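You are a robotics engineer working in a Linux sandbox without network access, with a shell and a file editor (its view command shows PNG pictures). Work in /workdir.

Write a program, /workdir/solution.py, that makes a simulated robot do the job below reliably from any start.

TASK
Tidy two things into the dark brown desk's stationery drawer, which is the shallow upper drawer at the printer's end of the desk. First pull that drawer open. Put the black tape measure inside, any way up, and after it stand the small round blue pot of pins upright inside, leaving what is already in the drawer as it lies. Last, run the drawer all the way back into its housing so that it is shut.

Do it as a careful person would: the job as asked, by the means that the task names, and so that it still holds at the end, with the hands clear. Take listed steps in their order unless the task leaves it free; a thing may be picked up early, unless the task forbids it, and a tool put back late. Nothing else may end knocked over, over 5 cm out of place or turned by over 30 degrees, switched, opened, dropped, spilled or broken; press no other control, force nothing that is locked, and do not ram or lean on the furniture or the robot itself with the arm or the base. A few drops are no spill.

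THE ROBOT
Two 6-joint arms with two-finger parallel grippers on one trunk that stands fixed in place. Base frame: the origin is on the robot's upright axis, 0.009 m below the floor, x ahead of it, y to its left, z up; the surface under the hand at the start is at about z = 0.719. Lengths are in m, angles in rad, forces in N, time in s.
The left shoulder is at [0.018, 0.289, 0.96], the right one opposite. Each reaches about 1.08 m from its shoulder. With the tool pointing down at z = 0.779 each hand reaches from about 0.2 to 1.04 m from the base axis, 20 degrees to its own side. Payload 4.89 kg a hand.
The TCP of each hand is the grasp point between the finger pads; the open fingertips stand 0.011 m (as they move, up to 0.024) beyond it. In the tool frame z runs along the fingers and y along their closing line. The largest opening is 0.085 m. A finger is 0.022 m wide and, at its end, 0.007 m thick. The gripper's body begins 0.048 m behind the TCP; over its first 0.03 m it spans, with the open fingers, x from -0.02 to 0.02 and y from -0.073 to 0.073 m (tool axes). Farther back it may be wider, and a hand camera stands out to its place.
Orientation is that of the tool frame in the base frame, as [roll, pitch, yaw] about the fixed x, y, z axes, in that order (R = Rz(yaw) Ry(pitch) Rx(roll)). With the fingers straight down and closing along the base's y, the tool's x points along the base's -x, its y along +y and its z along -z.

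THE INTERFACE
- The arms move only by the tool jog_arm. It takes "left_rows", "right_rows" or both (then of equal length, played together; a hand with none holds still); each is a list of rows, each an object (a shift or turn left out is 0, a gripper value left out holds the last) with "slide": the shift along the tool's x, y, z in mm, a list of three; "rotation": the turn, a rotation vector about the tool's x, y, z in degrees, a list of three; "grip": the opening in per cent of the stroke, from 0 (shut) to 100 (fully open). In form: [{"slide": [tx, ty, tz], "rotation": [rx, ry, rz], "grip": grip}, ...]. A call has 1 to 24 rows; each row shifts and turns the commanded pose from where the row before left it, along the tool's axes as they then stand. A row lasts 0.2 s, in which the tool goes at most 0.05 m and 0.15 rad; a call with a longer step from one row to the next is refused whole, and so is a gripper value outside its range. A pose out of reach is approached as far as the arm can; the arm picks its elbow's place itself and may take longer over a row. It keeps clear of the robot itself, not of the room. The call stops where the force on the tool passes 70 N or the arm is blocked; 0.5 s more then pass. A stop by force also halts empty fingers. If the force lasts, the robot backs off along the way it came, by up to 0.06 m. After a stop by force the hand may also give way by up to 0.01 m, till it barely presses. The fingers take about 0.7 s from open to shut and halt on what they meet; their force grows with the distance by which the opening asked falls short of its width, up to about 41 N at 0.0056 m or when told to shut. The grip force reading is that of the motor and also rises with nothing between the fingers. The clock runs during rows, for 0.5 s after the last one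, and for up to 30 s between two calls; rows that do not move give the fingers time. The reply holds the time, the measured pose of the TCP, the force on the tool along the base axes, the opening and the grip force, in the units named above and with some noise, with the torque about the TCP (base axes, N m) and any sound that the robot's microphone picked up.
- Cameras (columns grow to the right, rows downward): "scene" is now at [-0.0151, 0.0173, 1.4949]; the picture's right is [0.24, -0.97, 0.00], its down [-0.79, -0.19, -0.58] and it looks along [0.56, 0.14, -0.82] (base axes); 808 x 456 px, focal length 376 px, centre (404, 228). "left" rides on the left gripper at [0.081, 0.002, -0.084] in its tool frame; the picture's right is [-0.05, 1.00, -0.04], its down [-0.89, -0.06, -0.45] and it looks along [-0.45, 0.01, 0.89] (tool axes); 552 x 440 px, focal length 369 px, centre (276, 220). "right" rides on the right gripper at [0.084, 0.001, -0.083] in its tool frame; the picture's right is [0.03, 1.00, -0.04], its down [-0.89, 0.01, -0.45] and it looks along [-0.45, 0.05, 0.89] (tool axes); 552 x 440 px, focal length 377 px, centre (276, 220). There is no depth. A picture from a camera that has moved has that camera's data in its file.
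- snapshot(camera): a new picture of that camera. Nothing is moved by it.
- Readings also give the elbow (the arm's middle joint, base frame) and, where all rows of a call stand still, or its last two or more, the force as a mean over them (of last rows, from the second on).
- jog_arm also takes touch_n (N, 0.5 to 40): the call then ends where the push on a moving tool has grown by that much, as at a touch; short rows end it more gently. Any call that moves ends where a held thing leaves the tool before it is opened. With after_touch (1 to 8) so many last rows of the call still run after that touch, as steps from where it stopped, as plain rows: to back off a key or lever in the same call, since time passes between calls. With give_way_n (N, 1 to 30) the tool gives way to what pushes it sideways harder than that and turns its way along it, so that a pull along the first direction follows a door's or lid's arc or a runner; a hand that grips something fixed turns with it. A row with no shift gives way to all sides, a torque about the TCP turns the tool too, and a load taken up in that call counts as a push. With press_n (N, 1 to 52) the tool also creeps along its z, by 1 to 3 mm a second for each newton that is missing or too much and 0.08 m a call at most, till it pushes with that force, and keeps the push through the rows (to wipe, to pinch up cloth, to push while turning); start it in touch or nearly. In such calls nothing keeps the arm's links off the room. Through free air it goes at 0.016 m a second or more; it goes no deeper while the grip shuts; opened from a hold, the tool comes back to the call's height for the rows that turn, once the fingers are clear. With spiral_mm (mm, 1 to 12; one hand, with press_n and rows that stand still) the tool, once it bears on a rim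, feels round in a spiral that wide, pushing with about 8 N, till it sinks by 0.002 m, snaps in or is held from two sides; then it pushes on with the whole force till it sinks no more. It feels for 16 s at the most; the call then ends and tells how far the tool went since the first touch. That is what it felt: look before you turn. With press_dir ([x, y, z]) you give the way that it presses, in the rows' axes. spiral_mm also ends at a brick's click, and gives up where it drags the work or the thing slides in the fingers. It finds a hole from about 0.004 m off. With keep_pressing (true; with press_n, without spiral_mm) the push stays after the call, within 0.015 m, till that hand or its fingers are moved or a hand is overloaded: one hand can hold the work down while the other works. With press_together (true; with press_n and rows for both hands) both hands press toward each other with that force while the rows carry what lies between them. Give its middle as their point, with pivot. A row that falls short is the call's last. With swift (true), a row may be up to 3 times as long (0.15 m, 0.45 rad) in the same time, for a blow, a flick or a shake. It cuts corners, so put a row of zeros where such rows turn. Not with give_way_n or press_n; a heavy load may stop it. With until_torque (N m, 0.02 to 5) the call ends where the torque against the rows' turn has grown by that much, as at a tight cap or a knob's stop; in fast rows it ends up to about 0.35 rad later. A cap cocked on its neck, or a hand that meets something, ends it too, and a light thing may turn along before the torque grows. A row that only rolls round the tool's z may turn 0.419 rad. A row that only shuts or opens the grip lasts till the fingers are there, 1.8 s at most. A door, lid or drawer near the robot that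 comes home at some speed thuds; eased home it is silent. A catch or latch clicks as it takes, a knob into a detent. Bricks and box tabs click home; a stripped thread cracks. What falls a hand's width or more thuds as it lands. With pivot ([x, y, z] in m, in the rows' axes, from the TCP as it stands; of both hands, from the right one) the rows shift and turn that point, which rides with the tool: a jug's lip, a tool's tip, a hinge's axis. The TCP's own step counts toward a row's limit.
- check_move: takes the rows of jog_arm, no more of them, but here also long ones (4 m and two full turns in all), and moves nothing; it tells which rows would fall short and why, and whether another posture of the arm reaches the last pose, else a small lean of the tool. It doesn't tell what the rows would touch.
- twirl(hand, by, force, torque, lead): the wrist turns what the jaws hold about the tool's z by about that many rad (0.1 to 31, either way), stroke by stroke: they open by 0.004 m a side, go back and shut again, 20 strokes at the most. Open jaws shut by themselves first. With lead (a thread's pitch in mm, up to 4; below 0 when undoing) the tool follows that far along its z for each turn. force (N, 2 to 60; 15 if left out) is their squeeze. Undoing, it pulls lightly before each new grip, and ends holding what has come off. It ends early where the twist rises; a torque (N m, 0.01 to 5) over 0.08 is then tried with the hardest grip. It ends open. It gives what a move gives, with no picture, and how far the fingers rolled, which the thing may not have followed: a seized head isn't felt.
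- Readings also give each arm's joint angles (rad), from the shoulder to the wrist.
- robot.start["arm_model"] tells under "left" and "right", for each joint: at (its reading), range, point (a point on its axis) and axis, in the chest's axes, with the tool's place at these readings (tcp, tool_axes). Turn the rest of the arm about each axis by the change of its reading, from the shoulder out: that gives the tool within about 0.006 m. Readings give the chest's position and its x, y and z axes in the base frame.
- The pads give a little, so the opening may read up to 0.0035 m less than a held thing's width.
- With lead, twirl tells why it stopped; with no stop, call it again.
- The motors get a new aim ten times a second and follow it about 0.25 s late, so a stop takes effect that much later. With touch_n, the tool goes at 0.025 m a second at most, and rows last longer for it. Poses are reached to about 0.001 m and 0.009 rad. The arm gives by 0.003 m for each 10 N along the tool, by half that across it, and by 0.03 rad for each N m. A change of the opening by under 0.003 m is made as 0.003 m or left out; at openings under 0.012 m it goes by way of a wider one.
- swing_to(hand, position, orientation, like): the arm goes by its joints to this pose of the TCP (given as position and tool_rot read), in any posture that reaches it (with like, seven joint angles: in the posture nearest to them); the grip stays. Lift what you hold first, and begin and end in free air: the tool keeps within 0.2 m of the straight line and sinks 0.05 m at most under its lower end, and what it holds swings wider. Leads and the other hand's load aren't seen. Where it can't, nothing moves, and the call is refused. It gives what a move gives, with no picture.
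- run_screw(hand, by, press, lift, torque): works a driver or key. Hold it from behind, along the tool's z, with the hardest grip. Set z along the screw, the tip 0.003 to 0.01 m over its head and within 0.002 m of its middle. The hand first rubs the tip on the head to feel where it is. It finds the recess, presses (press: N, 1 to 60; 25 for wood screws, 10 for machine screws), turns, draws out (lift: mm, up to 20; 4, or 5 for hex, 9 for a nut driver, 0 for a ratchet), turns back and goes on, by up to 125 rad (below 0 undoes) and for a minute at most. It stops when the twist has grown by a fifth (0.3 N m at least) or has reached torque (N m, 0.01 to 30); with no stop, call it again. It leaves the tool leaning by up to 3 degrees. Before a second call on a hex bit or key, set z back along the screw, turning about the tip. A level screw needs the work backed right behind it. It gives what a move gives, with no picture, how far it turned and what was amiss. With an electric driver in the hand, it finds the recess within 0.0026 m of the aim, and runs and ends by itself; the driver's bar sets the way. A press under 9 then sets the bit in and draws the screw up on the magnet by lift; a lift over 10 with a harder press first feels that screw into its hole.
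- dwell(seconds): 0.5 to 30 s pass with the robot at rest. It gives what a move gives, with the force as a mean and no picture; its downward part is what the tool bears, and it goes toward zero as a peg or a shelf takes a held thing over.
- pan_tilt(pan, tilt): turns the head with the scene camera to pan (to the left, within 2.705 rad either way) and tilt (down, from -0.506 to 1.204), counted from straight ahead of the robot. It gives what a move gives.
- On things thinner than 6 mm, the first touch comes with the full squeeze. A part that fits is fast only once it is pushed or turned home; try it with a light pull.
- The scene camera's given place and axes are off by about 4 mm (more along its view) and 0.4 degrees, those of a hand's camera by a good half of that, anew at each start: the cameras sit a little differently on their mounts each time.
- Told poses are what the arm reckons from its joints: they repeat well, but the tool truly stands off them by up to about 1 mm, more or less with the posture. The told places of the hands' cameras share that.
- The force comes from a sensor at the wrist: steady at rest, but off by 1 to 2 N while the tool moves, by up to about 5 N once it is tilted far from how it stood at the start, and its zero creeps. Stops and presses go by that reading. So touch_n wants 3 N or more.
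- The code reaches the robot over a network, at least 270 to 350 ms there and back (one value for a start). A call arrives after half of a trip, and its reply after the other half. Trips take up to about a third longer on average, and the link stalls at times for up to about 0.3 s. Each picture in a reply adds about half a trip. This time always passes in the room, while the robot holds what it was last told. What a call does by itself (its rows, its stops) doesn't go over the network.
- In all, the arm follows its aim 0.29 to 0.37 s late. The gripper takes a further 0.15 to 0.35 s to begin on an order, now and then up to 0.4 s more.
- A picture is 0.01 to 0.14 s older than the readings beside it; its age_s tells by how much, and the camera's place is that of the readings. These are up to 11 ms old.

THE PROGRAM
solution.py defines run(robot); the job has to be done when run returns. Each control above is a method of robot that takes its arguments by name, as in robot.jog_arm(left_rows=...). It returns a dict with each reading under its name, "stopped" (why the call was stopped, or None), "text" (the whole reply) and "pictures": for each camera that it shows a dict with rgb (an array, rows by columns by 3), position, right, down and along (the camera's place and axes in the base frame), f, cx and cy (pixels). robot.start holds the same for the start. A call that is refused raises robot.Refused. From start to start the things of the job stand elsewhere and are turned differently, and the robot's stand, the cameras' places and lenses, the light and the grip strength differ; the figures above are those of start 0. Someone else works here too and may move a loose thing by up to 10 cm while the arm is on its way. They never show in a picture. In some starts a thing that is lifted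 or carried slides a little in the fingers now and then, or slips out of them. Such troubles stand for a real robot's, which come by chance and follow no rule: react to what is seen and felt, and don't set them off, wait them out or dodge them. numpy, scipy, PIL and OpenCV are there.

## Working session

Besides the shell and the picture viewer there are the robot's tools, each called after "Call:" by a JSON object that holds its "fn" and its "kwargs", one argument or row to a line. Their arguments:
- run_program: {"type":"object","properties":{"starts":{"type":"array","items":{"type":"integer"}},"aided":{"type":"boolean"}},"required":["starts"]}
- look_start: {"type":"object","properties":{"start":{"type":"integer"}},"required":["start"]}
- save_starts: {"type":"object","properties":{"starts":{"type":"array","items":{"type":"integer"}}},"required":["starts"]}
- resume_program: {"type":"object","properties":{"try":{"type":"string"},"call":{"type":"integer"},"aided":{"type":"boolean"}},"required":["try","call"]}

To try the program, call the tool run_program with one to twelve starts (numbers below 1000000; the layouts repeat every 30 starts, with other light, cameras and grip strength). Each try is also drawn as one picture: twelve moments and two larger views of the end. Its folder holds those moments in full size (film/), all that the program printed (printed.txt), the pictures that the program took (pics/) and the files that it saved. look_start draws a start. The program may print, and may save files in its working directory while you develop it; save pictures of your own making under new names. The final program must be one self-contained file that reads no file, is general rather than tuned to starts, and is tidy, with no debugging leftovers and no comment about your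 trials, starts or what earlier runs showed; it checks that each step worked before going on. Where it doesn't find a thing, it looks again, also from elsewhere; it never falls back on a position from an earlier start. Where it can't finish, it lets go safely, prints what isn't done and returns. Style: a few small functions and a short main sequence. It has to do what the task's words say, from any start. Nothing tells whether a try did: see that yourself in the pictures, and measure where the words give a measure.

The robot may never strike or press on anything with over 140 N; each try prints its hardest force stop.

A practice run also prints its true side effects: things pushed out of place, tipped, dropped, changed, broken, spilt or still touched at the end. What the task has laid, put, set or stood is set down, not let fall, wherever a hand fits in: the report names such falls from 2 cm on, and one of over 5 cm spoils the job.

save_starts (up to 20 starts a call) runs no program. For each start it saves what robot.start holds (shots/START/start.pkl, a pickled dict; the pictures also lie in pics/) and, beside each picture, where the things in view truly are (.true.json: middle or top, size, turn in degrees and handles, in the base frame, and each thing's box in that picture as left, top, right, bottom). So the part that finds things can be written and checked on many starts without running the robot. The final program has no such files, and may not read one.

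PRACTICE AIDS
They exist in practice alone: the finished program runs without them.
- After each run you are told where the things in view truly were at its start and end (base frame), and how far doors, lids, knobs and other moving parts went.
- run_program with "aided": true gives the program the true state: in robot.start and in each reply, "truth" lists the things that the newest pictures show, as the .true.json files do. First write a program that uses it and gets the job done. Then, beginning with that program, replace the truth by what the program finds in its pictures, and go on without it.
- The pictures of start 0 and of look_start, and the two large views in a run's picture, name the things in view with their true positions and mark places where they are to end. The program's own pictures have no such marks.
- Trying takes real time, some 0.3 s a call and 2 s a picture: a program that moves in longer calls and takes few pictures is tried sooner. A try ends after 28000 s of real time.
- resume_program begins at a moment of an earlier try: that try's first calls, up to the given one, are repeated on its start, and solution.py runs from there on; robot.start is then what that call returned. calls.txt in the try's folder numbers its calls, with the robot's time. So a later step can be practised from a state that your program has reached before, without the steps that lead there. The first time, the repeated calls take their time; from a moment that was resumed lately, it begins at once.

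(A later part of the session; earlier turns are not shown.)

Call:
{"fn": "run_program", "kwargs": {
  "starts": [300,301,302,303,304,305,306,307,308,309]
}}

```text
start 300: the program ran to its end; ended at 203 s after 81 calls; force stops 0; side effects: none; picture: runs/037_start300/film.png
truly, at the start (base frame, m): desk right top drawer middle [0.863, -0.277, 0.558], slid to 0.0 (shut 0.0, open 0.38); tape measure middle [1.047, -0.24, 0.744], turned 27.0 degrees; pot of pins middle [0.809, -0.174, 0.733], turned -60.0 degrees; desk right writing slide middle [0.884, -0.297, 0.662], slid to 0.0 (shut 0.0, open 0.3)
truly, at the end (base frame, m): desk right top drawer middle [0.863, -0.277, 0.558], slid to -0.0 (shut 0.0, open 0.38); tape measure middle [0.795, -0.353, 0.565], turned -177.0 degrees; pot of pins middle [0.962, -0.261, 0.554], turned -58.0 degrees; sticky notes middle [0.712, -0.281, 0.537], turned -107.0 degrees; desk right writing slide middle [0.884, -0.297, 0.662], slid to 0.0 (shut 0.0, open 0.3); calculator middle [0.88, -0.152, 0.542], turned -126.0 degrees
truly, parts that move: desk right top drawer slides from 0 (shut) to 380 (open) mm: 0 at the start, 0 to 363.6 on the way, -0 at the end; desk right writing slide slides from 0 (shut) to 300 (open) mm: 0 at the start, 0 to 0 on the way, 0 at the end; desk right file drawer slides from 0 (shut) to 400 (open) mm: 0 at the start, 0 to 0 on the way, 0 at the end; stapler arm turns from 0 (shut) to 9 (open) degrees: -0 at the start, -0 to -0 on the way, -0 at the end
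Done: both things are in the drawer, and it is shut.

start 301: the program ran to its end; ended at 225 s after 97 calls; force stops 0; side effects: none; picture: runs/037_start301/film.png
truly, at the start (base frame, m): desk right top drawer middle [0.838, -0.306, 0.556], slid to 0.0 (shut 0.0, open 0.38); tape measure middle [0.857, -0.303, 0.742], turned -131.0 degrees; pot of pins middle [0.967, -0.274, 0.731], turned -86.0 degrees
truly, at the end (base frame, m): desk right top drawer middle [0.838, -0.306, 0.556], slid to -0.0 (shut 0.0, open 0.38); tape measure middle [0.786, -0.395, 0.563], turned -132.0 degrees; pot of pins middle [0.845, -0.328, 0.552], turned -92.0 degrees; sticky notes middle [0.692, -0.313, 0.535], turned -179.0 degrees; desk right writing slide middle [0.86, -0.326, 0.66], slid to 0.0 (shut 0.0, open 0.3); calculator middle [0.857, -0.186, 0.54], turned -139.0 degrees; wire spool middle [1.0, -0.119, 0.734], turned -42.0 degrees
truly, parts that move: desk right top drawer slides from 0 (shut) to 380 (open) mm: 0 at the start, 0 to 366 on the way, -0 at the end; desk right writing slide slides from 0 (shut) to 300 (open) mm: 0 at the start, 0 to 0 on the way, 0 at the end; desk right file drawer slides from 0 (shut) to 400 (open) mm: 0 at the start, 0 to 0 on the way, 0 at the end; stapler arm turns from 0 (shut) to 9 (open) degrees: -0 at the start, -0 to -0 on the way, -0 at the end; printer power switch turns from 0 (shut) to 18 (open) degrees: -0 at the start, -0 to -0 on the way, -0 at the end
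Done: both things are in the drawer, and it is shut.

start 302: the program ran to its end; ended at 229 s after 94 calls; force stops 0; side effects: none; picture: runs/037_start302/film.png
truly, at the start (base frame, m): desk right top drawer middle [0.84, -0.398, 0.565], slid to 0.0 (shut 0.0, open 0.38); tape measure middle [1.006, -0.464, 0.752], turned -85.0 degrees; pot of pins middle [0.884, -0.317, 0.741], turned -99.0 degrees; desk right writing slide middle [0.859, -0.421, 0.669], slid to 0.0 (shut 0.0, open 0.3); copy holder middle [0.957, -0.692, 1.022], turned -141.0 degrees
truly, at the end (base frame, m): desk right top drawer middle [0.84, -0.398, 0.565], slid to -0.0 (shut 0.0, open 0.38); tape measure middle [0.838, -0.443, 0.573], turned -65.0 degrees; pot of pins middle [0.927, -0.382, 0.562], turned 57.0 degrees; sticky notes middle [0.696, -0.382, 0.544], turned -101.0 degrees; desk right writing slide middle [0.859, -0.421, 0.669], slid to 0.0 (shut 0.0, open 0.3); wire spool middle [0.996, -0.266, 0.743], turned -51.0 degrees; calculator middle [0.871, -0.272, 0.549], turned -142.0 degrees
truly, parts that move: desk right top drawer slides from 0 (shut) to 380 (open) mm: 0 at the start, 0 to 366.6 on the way, -0 at the end; desk right writing slide slides from 0 (shut) to 300 (open) mm: 0 at the start, 0 to 0 on the way, 0 at the end; desk right file drawer slides from 0 (shut) to 400 (open) mm: 0 at the start, 0 to 0 on the way, 0 at the end; stapler arm turns from 0 (shut) to 9 (open) degrees: -0 at the start, -0 to -0 on the way, -0 at the end
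Done: both things are in the drawer, and it is shut.

start 303: the program ran to its end; ended at 391 s after 152 calls; force stops 0; side effects: none; picture: runs/037_start303/film.png
truly, at the start (base frame, m): desk right top drawer middle [0.55, -0.48, 0.552], slid to 0.0 (shut 0.0, open 0.38); tape measure middle [0.993, -0.616, 0.739], turned 126.0 degrees; pot of pins middle [0.699, -0.605, 0.728], turned -134.0 degrees; copy holder middle [0.422, -0.77, 1.01], turned 174.0 degrees; stapler arm middle [0.455, -0.737, 0.747], turned to -0.0 degrees (shut 0.0, open 9.0); desk right writing slide middle [0.547, -0.51, 0.656], slid to 0.0 (shut 0.0, open 0.3); stapler middle [0.455, -0.739, 0.721], turned 98.0 degrees
truly, at the end (base frame, m): desk right top drawer middle [0.55, -0.48, 0.552], slid to 0.0 (shut 0.0, open 0.38); tape measure middle [0.618, -0.553, 0.542], turned 24.0 degrees; desk right writing slide middle [0.547, -0.51, 0.656], slid to 0.0 (shut 0.0, open 0.3); calculator middle [0.66, -0.407, 0.536], turned 170.0 degrees
truly, parts that move: desk right top drawer slides from 0 (shut) to 380 (open) mm: 0 at the start, 0 to 364.2 on the way, 0 at the end; stapler arm turns from 0 (shut) to 9 (open) degrees: -0 at the start, -0 to -0 on the way, -0 at the end; desk right writing slide slides from 0 (shut) to 300 (open) mm: 0 at the start, 0 to 0 on the way, 0 at the end; desk right file drawer slides from 0 (shut) to 400 (open) mm: 0 at the start, 0 to 0 on the way, 0 at the end; desk lamp power switch turns from 0 (shut) to 18 (open) degrees: -0 at the start, -0 to -0 on the way, -0 at the end; desk lamp head turns from -20 (shut) to 30 (open) degrees: 0.3 at the start, 0.3 to 0.3 on the way, 0.3 at the end; printer power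 switch turns from 0 (shut) to 18 (open) degrees: -0 at the start, -0 to -0 on the way, -0 at the end
Done: both things are in the drawer, and it is shut.

start 304: the program ran to its end; ended at 269 s after 109 calls; force stops 0; side effects: none; picture: runs/037_start304/film.png
truly, at the start (base frame, m): desk right top drawer middle [0.858, -0.21, 0.551], slid to 0.0 (shut 0.0, open 0.38); tape measure middle [0.826, -0.267, 0.738], turned -15.0 degrees; pot of pins middle [0.856, -0.384, 0.727], turned 80.0 degrees; copy holder middle [1.032, -0.474, 1.009], turned -129.0 degrees
truly, at the end (base frame, m): desk right top drawer middle [0.858, -0.21, 0.551], slid to 0.0 (shut 0.0, open 0.38); pot of pins middle [0.963, -0.206, 0.548], turned 103.0 degrees; sticky notes middle [0.708, -0.222, 0.53], turned -108.0 degrees; desk right writing slide middle [0.881, -0.229, 0.656], slid to 0.0 (shut 0.0, open 0.3); calculator middle [0.866, -0.087, 0.535], turned -127.0 degrees; wire spool middle [1.002, -0.028, 0.729], turned -39.0 degrees
truly, parts that move: desk right top drawer slides from 0 (shut) to 380 (open) mm: 0 at the start, 0 to 368.5 on the way, 0 at the end; desk right writing slide slides from 0 (shut) to 300 (open) mm: 0 at the start, 0 to 0 on the way, 0 at the end; desk right file drawer slides from 0 (shut) to 400 (open) mm: 0 at the start, 0 to 0 on the way, 0 at the end; stapler arm turns from 0 (shut) to 9 (open) degrees: -0 at the start, -0 to -0 on the way, -0 at the end; printer power switch turns from 0 (shut) to 18 (open) degrees: -0 at the start, -0 to -0 on the way, -0 at the end
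Done: both things are in the drawer, and it is shut.

start 305: the program ran to its end; ended at 209 s after 83 calls; force stops 0; side effects: none; picture: runs/037_start305/film.png
truly, at the start (base frame, m): desk right top drawer middle [0.794, -0.325, 0.548], slid to 0.0 (shut 0.0, open 0.38); tape measure middle [1.049, -0.127, 0.735], turned 57.0 degrees; pot of pins middle [0.783, -0.245, 0.724], turned 62.0 degrees; copy holder middle [0.908, -0.619, 1.006], turned -141.0 degrees; desk right writing slide middle [0.813, -0.348, 0.652], slid to 0.0 (shut 0.0, open 0.3)
truly, at the end (base frame, m): desk right top drawer middle [0.794, -0.325, 0.548], slid to 0.0 (shut 0.0, open 0.38); tape measure middle [0.752, -0.388, 0.556], turned -156.0 degrees; pot of pins middle [0.888, -0.332, 0.545], turned 60.0 degrees; sticky notes middle [0.641, -0.31, 0.527], turned -157.0 degrees; desk right writing slide middle [0.813, -0.348, 0.652], slid to 0.0 (shut 0.0, open 0.3); calculator middle [0.826, -0.204, 0.532], turned -141.0 degrees; wire spool middle [1.038, -0.052, 0.726], turned -51.0 degrees
truly, parts that move: desk right top drawer slides from 0 (shut) to 380 (open) mm: 0 at the start, 0 to 365.1 on the way, 0 at the end; desk right writing slide slides from 0 (shut) to 300 (open) mm: 0 at the start, 0 to 0 on the way, 0 at the end; desk right file drawer slides from 0 (shut) to 400 (open) mm: 0 at the start, 0 to 0 on the way, 0 at the end; stapler arm turns from 0 (shut) to 9 (open) degrees: -0 at the start, -0 to -0 on the way, -0 at the end
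Done: both things are in the drawer, and it is shut.

start 306: the program ran to its end; ended at 197 s after 82 calls; force stops 0; side effects: none; picture: runs/037_start306/film.png
truly, at the start (base frame, m): desk right top drawer middle [0.854, -0.396, 0.565], slid to 0.0 (shut 0.0, open 0.38); tape measure middle [0.944, -0.313, 0.752], turned -23.0 degrees; pot of pins middle [0.851, -0.157, 0.741], turned 23.0 degrees; copy holder middle [0.971, -0.689, 1.022], turned -141.0 degrees; desk right writing slide middle [0.872, -0.419, 0.669], slid to 0.0 (shut 0.0, open 0.3)
truly, at the end (base frame, m): desk right top drawer middle [0.854, -0.396, 0.565], slid to 0.0 (shut 0.0, open 0.38); tape measure middle [0.763, -0.455, 0.573], turned -95.0 degrees; pot of pins middle [0.886, -0.412, 0.562], turned 17.0 degrees; desk right writing slide middle [0.872, -0.419, 0.669], slid to 0.0 (shut 0.0, open 0.3); usb stick middle [0.801, -0.365, 0.544], turned -116.0 degrees; calculator middle [0.891, -0.272, 0.549], turned -152.0 degrees; wire spool middle [1.047, -0.232, 0.743], turned -51.0 degrees
truly, parts that move: desk right top drawer slides from 0 (shut) to 380 (open) mm: 0 at the start, 0 to 366.3 on the way, 0 at the end; desk right writing slide slides from 0 (shut) to 300 (open) mm: 0 at the start, 0 to 0 on the way, 0 at the end; desk right file drawer slides from 0 (shut) to 400 (open) mm: 0 at the start, 0 to 0 on the way, 0 at the end; stapler arm turns from 0 (shut) to 9 (open) degrees: -0 at the start, -0 to -0 on the way, -0 at the end
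Done: both things are in the drawer, and it is shut.

start 307: the program ran to its end; ended at 205 s after 83 calls; force stops 0; side effects: none; picture: runs/037_start307/film.png
truly, at the start (base frame, m): desk right top drawer middle [0.817, -0.242, 0.555], slid to 0.0 (shut 0.0, open 0.38); tape measure middle [0.731, -0.139, 0.741], turned 59.0 degrees; pot of pins middle [0.882, -0.21, 0.73], turned 54.0 degrees; desk right writing slide middle [0.84, -0.261, 0.659], slid to 0.0 (shut 0.0, open 0.3); copy holder middle [0.982, -0.512, 1.012], turned -131.0 degrees; stapler arm middle [0.98, -0.438, 0.749], turned to -0.0 degrees (shut 0.0, open 9.0); stapler middle [0.981, -0.439, 0.724], turned 147.0 degrees; wire spool middle [0.941, -0.094, 0.733], turned -41.0 degrees
truly, at the end (base frame, m): desk right top drawer middle [0.817, -0.242, 0.555], slid to 0.0 (shut 0.0, open 0.38); tape measure middle [0.768, -0.326, 0.562], turned 64.0 degrees; pot of pins middle [0.931, -0.23, 0.551], turned 145.0 degrees; wire spool middle [0.941, -0.094, 0.733], turned -41.0 degrees; desk right writing slide middle [0.84, -0.261, 0.659], slid to 0.0 (shut 0.0, open 0.3); calculator middle [0.84, -0.12, 0.539], turned -124.0 degrees
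truly, parts that move: desk right top drawer slides from 0 (shut) to 380 (open) mm: 0 at the start, 0 to 366.2 on the way, 0 at the end; desk right writing slide slides from 0 (shut) to 300 (open) mm: 0 at the start, 0 to 0 on the way, 0 at the end; stapler arm turns from 0 (shut) to 9 (open) degrees: -0 at the start, -0 to -0 on the way, -0 at the end; desk right file drawer slides from 0 (shut) to 400 (open) mm: 0 at the start, 0 to 0 on the way, 0 at the end
Done: both things are in the drawer, and it is shut.

start 308: the program ran to its end; ended at 236 s after 98 calls; force stops 0; side effects: none; picture: runs/037_start308/film.png
truly, at the start (base frame, m): desk right top drawer middle [0.779, -0.343, 0.56], slid to 0.0 (shut 0.0, open 0.38); tape measure middle [0.779, -0.142, 0.746], turned -155.0 degrees; pot of pins middle [0.686, -0.366, 0.735], turned -85.0 degrees; copy holder middle [0.916, -0.627, 1.017], turned -137.0 degrees; desk right writing slide middle [0.8, -0.364, 0.664], slid to 0.0 (shut 0.0, open 0.3)
truly, at the end (base frame, m): desk right top drawer middle [0.779, -0.343, 0.56], slid to 0.0 (shut 0.0, open 0.38); tape measure middle [0.712, -0.414, 0.567], turned -151.0 degrees; pot of pins middle [0.84, -0.354, 0.556], turned -65.0 degrees; desk right writing slide middle [0.8, -0.364, 0.664], slid to 0.0 (shut 0.0, open 0.3); calculator middle [0.794, -0.221, 0.544], turned -148.0 degrees
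truly, parts that move: desk right top drawer slides from 0 (shut) to 380 (open) mm: 0 at the start, 0 to 365.9 on the way, 0 at the end; desk right writing slide slides from 0 (shut) to 300 (open) mm: 0 at the start, 0 to 0 on the way, 0 at the end; desk right file drawer slides from 0 (shut) to 400 (open) mm: 0 at the start, 0 to 0 on the way, 0 at the end; stapler arm turns from 0 (shut) to 9 (open) degrees: -0 at the start, -0 to -0 on the way, -0 at the end; desk lamp head turns from -20 (shut) to 30 (open) degrees: 0.3 at the start, 0.3 to 0.3 on the way, 0.3 at the end; printer power switch turns from 0 (shut) to 18 (open) degrees: -0 at the start, -0 to -0 on the way, -0 at the end
Done: both things are in the drawer, and it is shut.

start 309: the program ran to its end; ended at 216 s after 86 calls; force stops 0; side effects: none; picture: runs/037_start309/film.png
truly, at the start (base frame, m): desk right top drawer middle [0.781, -0.415, 0.549], slid to 0.0 (shut 0.0, open 0.38); tape measure middle [0.897, -0.398, 0.735], turned -70.0 degrees; pot of pins middle [0.982, -0.362, 0.724], turned -2.0 degrees; desk right writing slide middle [0.8, -0.438, 0.653], slid to 0.0 (shut 0.0, open 0.3); copy holder middle [0.897, -0.709, 1.006], turned -141.0 degrees
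truly, at the end (base frame, m): desk right top drawer middle [0.781, -0.415, 0.549], slid to 0.0 (shut 0.0, open 0.38); tape measure middle [0.726, -0.485, 0.556], turned -66.0 degrees; pot of pins middle [0.893, -0.427, 0.545], turned 10.0 degrees; desk right writing slide middle [0.8, -0.438, 0.653], slid to 0.0 (shut 0.0, open 0.3); calculator middle [0.82, -0.302, 0.533], turned -128.0 degrees
truly, parts that move: desk right top drawer slides from 0 (shut) to 380 (open) mm: 0 at the start, 0 to 360.6 on the way, 0 at the end; desk right writing slide slides from 0 (shut) to 300 (open) mm: 0 at the start, 0 to 0 on the way, 0 at the end; desk right file drawer slides from 0 (shut) to 400 (open) mm: 0 at the start, 0 to 0 on the way, 0 at the end; stapler arm turns from 0 (shut) to 9 (open) degrees: -0 at the start, -0 to -0 on the way, -0 at the end
Done: both things are in the drawer, and it is shut.
```

```bash
cd /workdir && ls runs | tail -15 && ls runs/037_start303 runs/037_start303/pics | head -120 && cat runs/037_start303/printed.txt
```

```text
036_start2
036_start26
036_start27
036_start88
036_start93
037_start300
037_start301
037_start302
037_start303
037_start304
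037_start305
037_start306
037_start307
037_start308
037_start309
runs/037_start303:
calls.txt
film
film.png
pics
printed.txt
solution.py

runs/037_start303/pics:
000_left.json
000_left.png
000_right.json
000_right.png
000_scene.json
000_scene.png
004_right.json
004_right.png
005_left.json
005_left.png
007_scene.json
007_scene.png
009_right.json
009_right.png
013_right.json
013_right.png
015_right.json
015_right.png
027_right.json
027_right.png
030_right.json
030_right.png
032_right.json
032_right.png
035_right.json
035_right.png
041_right.json
041_right.png
044_right.json
044_right.png
056_right.json
056_right.png
058_right.json
058_right.png
074_right.json
074_right.png
076_right.json
076_right.png
079_right.json
079_right.png
096_right.json
096_right.png
098_right.json
098_right.png
101_right.json
101_right.png
106_right.json
106_right.png
108_right.json
108_right.png
110_right.json
110_right.png
122_right.json
122_right.png
124_right.json
124_right.png
126_right.json
126_right.png
131_right.json
131_right.png
147_right.json
147_right.png
149_right.json
149_right.png
152_right.json
152_right.png
167_right.json
167_right.png
169_right.json
169_right.png
182_right.json
182_right.png
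184_right.json
184_right.png
Done: both things are in the drawer, and it is shut.
```

```bash
cd /workdir && cat solution.py | sed -n 1,460p
```

```text
"""Tidy the tape measure and the pot of pins into the desk's stationery drawer.

Work is done in the desk's frame, which is found anew by the cameras: its origin is the front corner
of the desk top at the printer's end, x runs into the desk, y along its front and z up.
A pose is (x, y, z, yaw, lean): the fingers close level and lean from straight down toward yaw.
"""
from collections import namedtuple

import cv2
import numpy as np
from scipy import ndimage, optimize
from scipy.spatial import cKDTree
from scipy.spatial.transform import Rotation

UP = np.array([0.0, 0.0, 1.0])
YAWS = np.arange(24) * np.pi / 12

# The robot's build. Boxes are given by their low and high corners.
STROKE = 0.085
UPPER_ARM, FOREARM, WRIST_SIDE, WRIST_LINK, HAND = 0.425, 0.392, 0.134, 0.1, 0.242
CAMERA, CAMERA_PITCH = np.array([0.083, 0.0, -0.084]), 0.465
TRUNK = [((-0.2, -0.58, 0.0), (0.152, 0.58, 0.8))]

# The furniture's build, in the desk's frame, with the drawer shut.
ROUGH_DESK_HEIGHT = 0.712
HANDLE, BAR_LENGTH = np.array([-0.009, 0.230, -0.110]), 0.07
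DRAWER_FLOOR, DRAWER_TRAVEL, SAFE_HEIGHT = -0.179, 0.372, 0.115
DRAWER_FRONT, DRAWER_SIDES, HUTCH_FRONT = 0.048, (0.056, 0.402), 0.43
FURNITURE = [((0.0, 0.0, -0.7), (0.8, 1.62, 0.0)),  # desk
             ((0.44, 0.0, 0.13), (0.8, 1.62, 0.47)),  # hutch and what stands on it
             ((0.43, 0.0, 0.0), (0.8, 0.04, 0.15)),  # hutch's end board
             ((0.43, 0.455, 0.0), (0.8, 0.49, 0.15)),  # hutch's middle board
             ((0.44, 0.45, 0.13), (0.8, 1.62, 0.9)),  # lamp and shelves
             ((-0.56, 0.43, -0.7), (0.0, 1.1, 0.0)),  # chair
             ((-0.56, 0.39, -0.05), (-0.03, 0.5, 0.03)),  # its armrest
             ((-0.8, 0.47, -0.7), (-0.45, 1.05, 0.55))]  # its back

# A level place: how high things lie on it, how much lighter than it a black one may look,
# the warmth that it casts on them, and what is known to lie there.
Surface = namedtuple("Surface", "level low high clutter_height black cast contents")
Thing = namedtuple("Thing", "name radius lies")
# A way a thing can lie: its parts as (colour, points), and its grips as (yaw, width, lean that rights it).
Lie = namedtuple("Lie", "odds parts grip_height grips")
Sighting = namedtuple("Sighting", "score lie place surface clutter")
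Plan = namedtuple("Plan", "cost arm width pick place")

DESK = Surface(0.0, np.array([0.01, 0.01]), np.array([0.52, 1.1]), 0.055, 0.55, -0.05, ())
HANDY = DESK._replace(low=np.array([0.07, 0.12]), high=np.array([0.2, 0.36]))


class Failed(Exception):
    """A step could not be done."""


# ---------------------------------------------------------------- geometry

def first(values):
    return values[0]


def unit(v):
    return v / np.linalg.norm(v, axis=-1, keepdims=True)


def dot(a, b):
    return np.sum(a * b, axis=-1)


def about_z(angle):
    return Rotation.from_euler("z", angle).as_matrix()


def grid(*axes):
    """All combinations of the given values, one to a row."""
    return np.stack(np.meshgrid(*axes, indexing="ij"), -1).reshape(-1, len(axes)).astype(float)


def eased(steps):
    """Shares from 0 to 1 in steps that are short at both ends."""
    share = np.linspace(0, 1, steps + 1)
    return share**2 * (3 - 2 * share)


def shifted(pose, x=0.0, y=0.0, z=0.0):
    return pose + np.array([x, y, z, 0.0, 0.0])


def above(pose):
    """The same poses at the height at which a held thing clears what stands on the desk."""
    return np.where(np.arange(5) == 2, SAFE_HEIGHT, pose)


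def climb(score, guess, steps):
    """The best values near a guess, and their score."""
    simplex = np.vstack([guess, guess + np.diag(steps)])
    best = optimize.minimize(lambda v: -score(v), guess, method="Nelder-Mead",
                             options={"initial_simplex": simplex, "xatol": 2e-4, "fatol": 1e-3})
    return best.x, -best.fun


def tool_axes(pose):
    """The tool's x, y and z axes, as columns, for one pose or many."""
    yaw, lean = pose[..., 3], pose[..., 4:5]
    ahead = np.stack([np.cos(yaw), np.sin(yaw), np.zeros_like(yaw)], -1)
    y, z = np.cross(UP, ahead), np.sin(lean) * ahead - np.cos(lean) * UP
    return np.stack([np.cross(y, z), y, z], -1)


def view(target, distance, yaw, slant):
    """Poses whose camera looks at a target from a distance, slanted from straight down toward yaw."""
    pose = np.zeros(np.shape(slant) + (5,))
    pose[..., 3], pose[..., 4] = yaw, slant
    eye = target - distance * tool_axes(pose)[..., 2]
    pose[..., 4] -= CAMERA_PITCH
    pose[..., :3] = eye - tool_axes(pose) @ CAMERA
    return pose


def from_segment(points, start, end):
    """Distance of points from the straight line between two ends."""
    share = np.clip(dot(points - start, end - start) / dot(end - start, end - start), 0, 1)
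    return np.linalg.norm(points - start - share[..., None] * (end - start), axis=-1)


def gap(points, boxes, clutter=()):
    """Distance of points from the nearest box or clutter, which is (tree of ground points, top)."""
    nearest = np.full(points.shape[:-1], 0.2)
    for low, high in boxes:
        outside = np.maximum(np.maximum(low - points, points - high), 0)
        nearest = np.minimum(nearest, np.linalg.norm(outside, axis=-1))
    for ground, top in clutter:
        aside = ground.query(points[..., :2], distance_upper_bound=0.1)[0]
        nearest = np.minimum(nearest, np.hypot(aside, np.maximum(points[..., 2] - top, 0)))
    return nearest


class Frame:
    """The working frame, as it stands in the robot's base frame."""

    def __init__(self):
        self.origin, self.axes = ROUGH_DESK_HEIGHT * UP, np.eye(3)

    def move(self, origin, yaw=0.0):
        self.origin, self.axes = self.to_base(origin), self.axes @ about_z(yaw)

    def to_base(self, points):
        return self.origin + points @ self.axes.T

    def from_base(self, points):
        return (points - self.origin) @ self.axes


# ---------------------------------------------------------------- the robot

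def hand_balls(opening):
    """Balls (x, y, z, radius) in the tool's frame that cover the fingers, the gripper's body and its camera."""
    half = opening / 2
    finger = [(half + 0.002, 0.006, 0.011), (half + 0.008, -0.018, 0.013),
              (half + 0.018, -0.042, 0.017), (0.052, -0.078, 0.02)]
    return ([(0, side * y, z, radius) for y, z, radius in finger for side in (1, -1)]
            + [(0, 0, z, 0.055) for z in (-0.105, -0.145, -0.19)] + [(*CAMERA, 0.028), (0.065, 0, -0.115, 0.03)])


def woodiness(warmth):
    """How like wood a colour is, from -1 to 1."""
    return np.nan_to_num(np.clip((warmth - 0.26) / 0.12, -1, 1))


class Picture:
    """A picture as layers: lightness, redness, warmth of colour (unknown behind the robot) and likeness to wood."""

    def __init__(self, data, arms):
        self.frame, self.place = arms[0].frame, np.array(data["position"])
        self.axes = np.array([data["right"], data["down"], data["along"]])
        self.focal, self.centre = data["f"], np.array([data["cx"], data["cy"]]) - 0.5
        red, green, blue = cv2.split(np.log(cv2.GaussianBlur(data["rgb"].astype(np.float32), (0, 0), 0.8) + 6))
        hidden = np.zeros(red.shape, np.uint8)
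        for arm in arms:
            middles, radii = arm.balls(arm.pose[None], arm.reading("gripper_width"))
            depths = (self.frame.to_base(middles[0]) - self.place) @ self.axes[2]
            for pixel, radius, depth in zip(self.project(middles[0]).astype(int), radii, depths):
                if depth > 0.05 + radius:
                    cv2.circle(hidden, pixel, int(self.focal * (1.25 * radius + 0.004) / depth), 1, -1)
        self.light, self.redness, warmth = (red + green + blue) / 3, red - green, red - blue
        # A hand's camera takes its own black fingers as neutral, the head's camera the room.
        neutral = np.percentile(cv2.blur(warmth, (7, 7))[hidden == (len(arms) == 1)], 15)
        self.warmth = np.where(hidden, np.nan, warmth - neutral)
        self.wood = woodiness(self.warmth)

    @property
    def eye(self):
        return self.frame.from_base(self.place)

    def project(self, points):
        seen = (self.frame.to_base(points) - self.place) @ self.axes.T
        return self.centre + self.focal * seen[..., :2] / np.maximum(seen[..., 2:], 1e-3)

    def sample(self, layer, points, outside=0.0):
        pixels = np.moveaxis(self.project(points)[..., ::-1], -1, 0)
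        return ndimage.map_coordinates(layer, pixels, order=1, cval=outside)

    def on_level(self, pixels, height):
        ray = ((pixels - self.centre) / self.focal @ self.axes[:2] + self.axes[2]) @ self.frame.axes
        return self.eye + ray * (height - self.eye[2]) / np.minimum(ray[..., 2:], -1e-3)


class Arm:
    """One arm, read and moved in the working frame."""

    def __init__(self, robot, name, frame):
        self.robot, self.name, self.frame, self.state = robot, name, frame, dict(robot.start)
        self.other, self.berth = None, 0.0

    def reading(self, what):
        return self.state[f"{self.name}_{what}"]

    @property
    def shoulder(self):
        on_chest = self.robot.start["arm_model"][self.name]["point"][0]
        return self.frame.from_base(np.add(on_chest, self.state["chest position"]))

    @property
    def rotation(self):
        return self.frame.axes.T @ Rotation.from_euler("xyz", self.reading("tool_rot")).as_matrix()

    @property
    def pose(self):
        x, y, z = self.rotation.T
        place = self.frame.from_base(self.reading("position"))
        return self.unwound(np.r_[place, np.arctan2(-y[0], y[1]), np.arctan2(-x[2], -z[2])])

    @property
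    def rest(self):
        """The pose drawn up and in from the first one, clear of the desk."""
        at_start = self.frame.from_base(self.robot.start[f"{self.name}_position"])
        outward = unit((at_start - self.shoulder) * [1, 1, 0])
        return np.r_[self.shoulder + 0.38 * outward + 0.47 * UP, np.arctan2(outward[1], outward[0]), 0]

    @property
    def parked(self):
        return np.linalg.norm((self.pose - self.rest)[:3]) < 0.02

    @property
    def blocked(self):
        return "blocked" in (self.state["stopped"] or "") or "out of reach" in self.state["text"]

    def posture(self, pose):
        """The arm's bends from shoulder to wrist, the reach to spare, and its first and last turns."""
        axes = tool_axes(pose)
        x, z = axes[..., 0], axes[..., 2]
        offset = WRIST_SIDE if self.name == "right" else -WRIST_SIDE
        wrist = pose[..., :3] - HAND * z - self.shoulder
        radius = np.maximum(np.hypot(wrist[..., 0], wrist[..., 1]), WRIST_SIDE)
        swing = np.arctan2(wrist[..., 1], wrist[..., 0]) - np.arcsin(offset / radius)
        side = np.stack([-np.sin(swing), np.cos(swing), np.zeros_like(swing)], -1)
        link = unit(np.cross(z, side))
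        end = wrist - WRIST_LINK * link - offset * side
        span = np.linalg.norm(end, axis=-1, keepdims=True)
        along = np.minimum((span**2 + UPPER_ARM**2 - FOREARM**2) / (2 * span), UPPER_ARM)
        elbow = along * unit(end) + np.sqrt(UPPER_ARM**2 - along**2) * np.cross(unit(end), side)
        out = offset * side
        bends = [0 * out, 1.1 * out, elbow + out, elbow, end, end + out, wrist]
        spare = np.minimum(UPPER_ARM + FOREARM - span[..., 0], radius - 0.25)
        roll = np.arctan2(dot(np.cross(link, -x), z), dot(link, -x))
        return self.shoulder + np.stack(bends, -2), spare, swing, roll

    def unwound(self, pose):
        """The same poses, their yaw counted so that the last joint stays in range between them."""
        _, _, swing, roll = self.posture(pose)
        pose = np.array(pose, float)
        pose[..., 3] += 2 * np.pi * np.round((swing - roll - pose[..., 3]) / (2 * np.pi))
        return pose

    def balls(self, poses, opening):
        """Middles and radii of balls that cover the hand, the wrist's end and the links."""
        balls = np.array([*hand_balls(opening), (0, 0, -0.27, 0.048)])
        hand = poses[:, None, :3] + np.einsum("nij,kj->nki", tool_axes(poses), balls[:, :3])
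        bends = self.posture(poses)[0]
        counts, radii = (2, 6, 2, 7, 3, 2), np.array([0.075, 0.075, 0.075, 0.07, 0.064, 0.052]) + self.berth
        links = [bends[:, i] + share * (bends[:, i + 1] - bends[:, i])
                 for i, count in enumerate(counts) for share in np.arange(1, count + 1) / count]
        return np.concatenate([hand, np.stack(links, 1)], 1), np.r_[balls[:, 3], np.repeat(radii, counts)]

    def room(self, poses, boxes, clutter=(), opening=STROKE):
        """How much room the arm has at each pose; below zero where it collides or cannot reach."""
        middles, radii = self.balls(poses, opening)
        bends, spare, _, roll = self.posture(poses)
        other_arm = cKDTree(self.other.balls(self.other.rest[None], STROKE)[0][0])
        nearest = np.min([gap(middles, boxes, clutter), gap(self.frame.to_base(middles), TRUNK),
                          other_arm.query(middles, distance_upper_bound=0.25)[0] - 0.07], 0)
        hand = np.s_[:, :len(hand_balls(opening))]
        own_forearm = from_segment(middles[hand], bends[:, 3:4], bends[:, 4:5]) - 0.085 - self.berth
        nearest[hand] = np.minimum(nearest[hand], own_forearm)
        return np.where(np.abs(roll) < 2.98, np.minimum((nearest - radii).min(1), spare - 0.002), -1.0)

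    def room_on_way(self, stops):
        """The least room on the straight lines through a row of poses."""
        stops = self.unwound(np.array(stops))
        return self.room(np.vstack(np.linspace(stops[:-1], stops[1:], 25)), FURNITURE).min()

    def room_to_rise(self, poses, *obstacles):
        """The least room on the way straight up from each pose."""
        return np.min([self.room(poses + share * (above(poses) - poses), *obstacles) for share in eased(4)], 0)

    def jog(self, rows, **options):
        """Play rows; returns whether they ran to their end. After a hitch, the links get a wider berth."""
        for done in range(0, len(rows), 24):
            reply = self.robot.jog_arm(**{f"{self.name}_rows": rows[done:done + 24]}, **options)
            self.state.update(reply)
            self.berth += 0.01 * self.blocked
            if reply["stopped"] or self.blocked:
                return False
        return True

    def move(self, goal, speed=0.2, **options):
        """Go straight to a pose, easing in and out; returns whether it got there."""
        start = self.pose
        change, askew = self.unwound(goal) - start, Rotation.from_matrix(tool_axes(start).T @ self.rotation)
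        steps = np.linalg.norm(change[:3]) / (0.2 * speed), (np.linalg.norm(change[3:]) + askew.magnitude()) / 0.12
        shares = eased(int(1.5 * max(steps)) + 1)
        path = start + np.outer(shares, change)
        turns = tool_axes(path) @ Rotation.from_rotvec(np.outer(1 - shares, askew.as_rotvec())).as_matrix()
        return self.jog([{"slide": (1000 * shift[:3] @ before).tolist(),
                          "rotation": Rotation.from_matrix(before.T @ after).as_rotvec(degrees=True).tolist()}
                         for shift, before, after in zip(np.diff(path, axis=0), turns, turns[1:])], **options)

    def route(self, goal):
        """The stops of a clear way to a pose, if there is one: straight, or turning nearer the shoulder."""
        start, goal = self.pose, self.unwound(goal)
        middle, ways = (start + goal) / 2, [[goal]]
        for share in (0.1, 0.2, 0.3, 0.45):
            place = middle[:3] + share * (self.shoulder + 0.2 * UP - middle[:3])
            unturned, half_turned, turned = (np.r_[place, pose[3:]] for pose in (start, middle, goal))
            ways += [[half_turned, goal], [unturned, turned, goal]]
        at_ends = self.room(np.array([start, goal]), FURNITURE).min() - 0.002
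        return next((way for wanted in (0.015, 0.002) for way in [*ways, [self.rest, goal]]
                     if self.room_on_way([start, *way]) > min(wanted, at_ends)), None)

    def travel(self, goal):
        """Go to a pose over the furniture; returns whether it got there."""
        way = self.route(goal)
        return bool(way) and all(map(self.move, way))

    def grip(self, width, **options):
        """Drive the fingers to a width; returns the width at which they stand."""
        self.jog([{"grip": float(np.clip(100 * width / STROKE, 0, 100))}], **options)
        return self.reading("gripper_width")

    def look(self):
        return Picture(self.robot.snapshot(camera=self.name)["pictures"][self.name], [self])

    def park(self):
        if not (self.parked or self.rise() and self.travel(self.rest)):
            raise Failed(f"the {self.name} arm is blocked")

    def rise(self):
        return self.pose[2] > SAFE_HEIGHT - 0.01 or self.move(above(self.pose))


class Body:
    """Both arms, of which one works at a time."""

    def __init__(self, robot):
        self.robot, self.frame, self.aside = robot, Frame(), np.array([0.02, 0, 0])
        self.arms = [Arm(robot, name, self.frame) for name in ("right", "left")]
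        self.arms[1].other, self.arms[0].other = self.arms

    def use(self, arm):
        arm.other.park()
        return arm

    def look_round(self, pan):
        self.robot.pan_tilt(pan=pan, tilt=0.85)
        return Picture(self.robot.snapshot(camera="scene")["pictures"]["scene"], self.arms)

    def look_down_at(self, target, height):
        """Take a picture of a place from as nearly above as either hand has room for, never twice just alike."""
        self.aside = about_z(2.4) @ self.aside
        slant, yaw = grid(np.arange(-1.0, 1.01, 0.1), YAWS).T
        choices = []
        for arm in self.arms:
            arm.rise()
            poses = arm.unwound(view(target + self.aside, height - target[2], yaw, slant))
            lack = np.clip([0.02 - arm.room(poses, FURNITURE), SAFE_HEIGHT - poses[:, 2]], 0, None).sum(0)
            costs = np.abs(slant) + 0.08 * np.abs(poses[:, 3] - arm.pose[3]) + 0.3 * arm.parked + 100 * lack
            choices += [(cost, arm, pose) for cost, pose in zip(costs, poses)]
        for _, arm, pose in sorted(choices, key=first)[:60]:
            if arm.route(pose):
                self.use(arm).travel(pose)
                return arm.look()
        raise Failed("neither hand has room to move")


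# ---------------------------------------------------------------- finding the desk

def rough_corner(pictures, radius, turn):
    """Match the desk's plan to the wood in view, within a radius and turn of the working frame."""
    cell, size = 0.02, 171
    span = cell * (np.arange(size) - size // 2)
    levels = []
    for height in (0.0, -0.4):
        seen = np.ma.masked_invalid([p.sample(p.warmth, grid(span, span, [height]), np.nan) for p in pictures])
        levels.append(np.clip((seen.mean(0).filled(np.nan).reshape(size, size) - 0.56) / 0.2, -1, 1))
    top, solid = np.nan_to_num(levels[0]), np.nan_to_num(np.fmin(*levels))
    x, y = np.meshgrid(cell * np.arange(-7.5, 22), cell * np.arange(-7.5, 65), indexing="ij")
    on_desk = (x > 0) & (y > 0)
    plans = 0.6 * on_desk, -1.0 * ~on_desk * (y < 0.9)
    near = np.linalg.norm(grid(span, span), axis=1).reshape(size, size) < radius
    matches = []
    for degrees in np.arange(-turn, turn, 3.0):
        warp = cv2.getRotationMatrix2D((size // 2, size // 2), -degrees, 1)
        match = near * sum(cv2.filter2D(cv2.warpAffine(level, warp, (size, size)), -1, plan, anchor=(8, 8))
                           for level, plan in zip((top, solid), plans))
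        best, yaw = np.array(np.unravel_index(np.argmax(match), match.shape)), np.radians(degrees)
        matches.append((match.max(), *about_z(yaw)[:2, :2] @ (span[best] - cell / 2), yaw))
    return np.array(max(matches)[1:])


def exact_corner(picture):
    """Fit the two edges of the desk top, seen from above; returns (x, y, yaw) and a score up to 1."""
    front, end = np.linspace(0.01, 0.36, 50), np.linspace(0.01, 0.26, 36)

    def contrast(corner, margin):
        sides = [np.vstack([grid([offset], front, [0]), grid(end, [offset], [0])])
                 for offset in margin * np.array([0.3, 0.6, 1, -0.3, -0.6, -1])]
        wood = picture.sample(picture.wood, sides @ about_z(corner[2]).T + [*corner[:2], 0])
        return (wood[:3].mean() - wood[3:].mean()) / 2

    def settle(corner):
        for margin in (0.12, 0.04, 0.012, 0.004):
            corner, score = climb(lambda c: contrast(c, margin), corner, margin * np.array([0.5, 0.5, 2]))
        return corner, score

    return max(map(settle, (np.zeros(3), rough_corner([picture], 0.3, 36))), key=lambda fit: fit[1])


def find_desk(body):
    """Lay the working frame on the desk's corner."""
    given = body.robot.start["pictures"]
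    pictures = [Picture(given["scene"], body.arms)] + [Picture(given[arm.name], [arm]) for arm in body.arms]
    for arm in body.arms:
        arm.move(arm.rest)
    pictures += [arm.look() for arm in body.arms]
    for pan in (0.0, -0.7, 0.7):
        pictures.append(body.look_round(pan))
        x, y, yaw = rough_corner(pictures, 1.0, 180)
        body.frame.move(np.array([x, y, 0]), yaw)
        for _ in range(3):
            pictures.append(body.look_down_at((0.1, 0.14, 0), 0.48))
            (x, y, yaw), score = exact_corner(pictures[-1])
            if score < 0.3:
                break
            body.frame.move(np.array([x, y, 0]), yaw)
            if score > 0.6 and np.hypot(x, y) < 0.04:
                return
    raise Failed("the desk was not found")


# ---------------------------------------------------------------- the drawer
```

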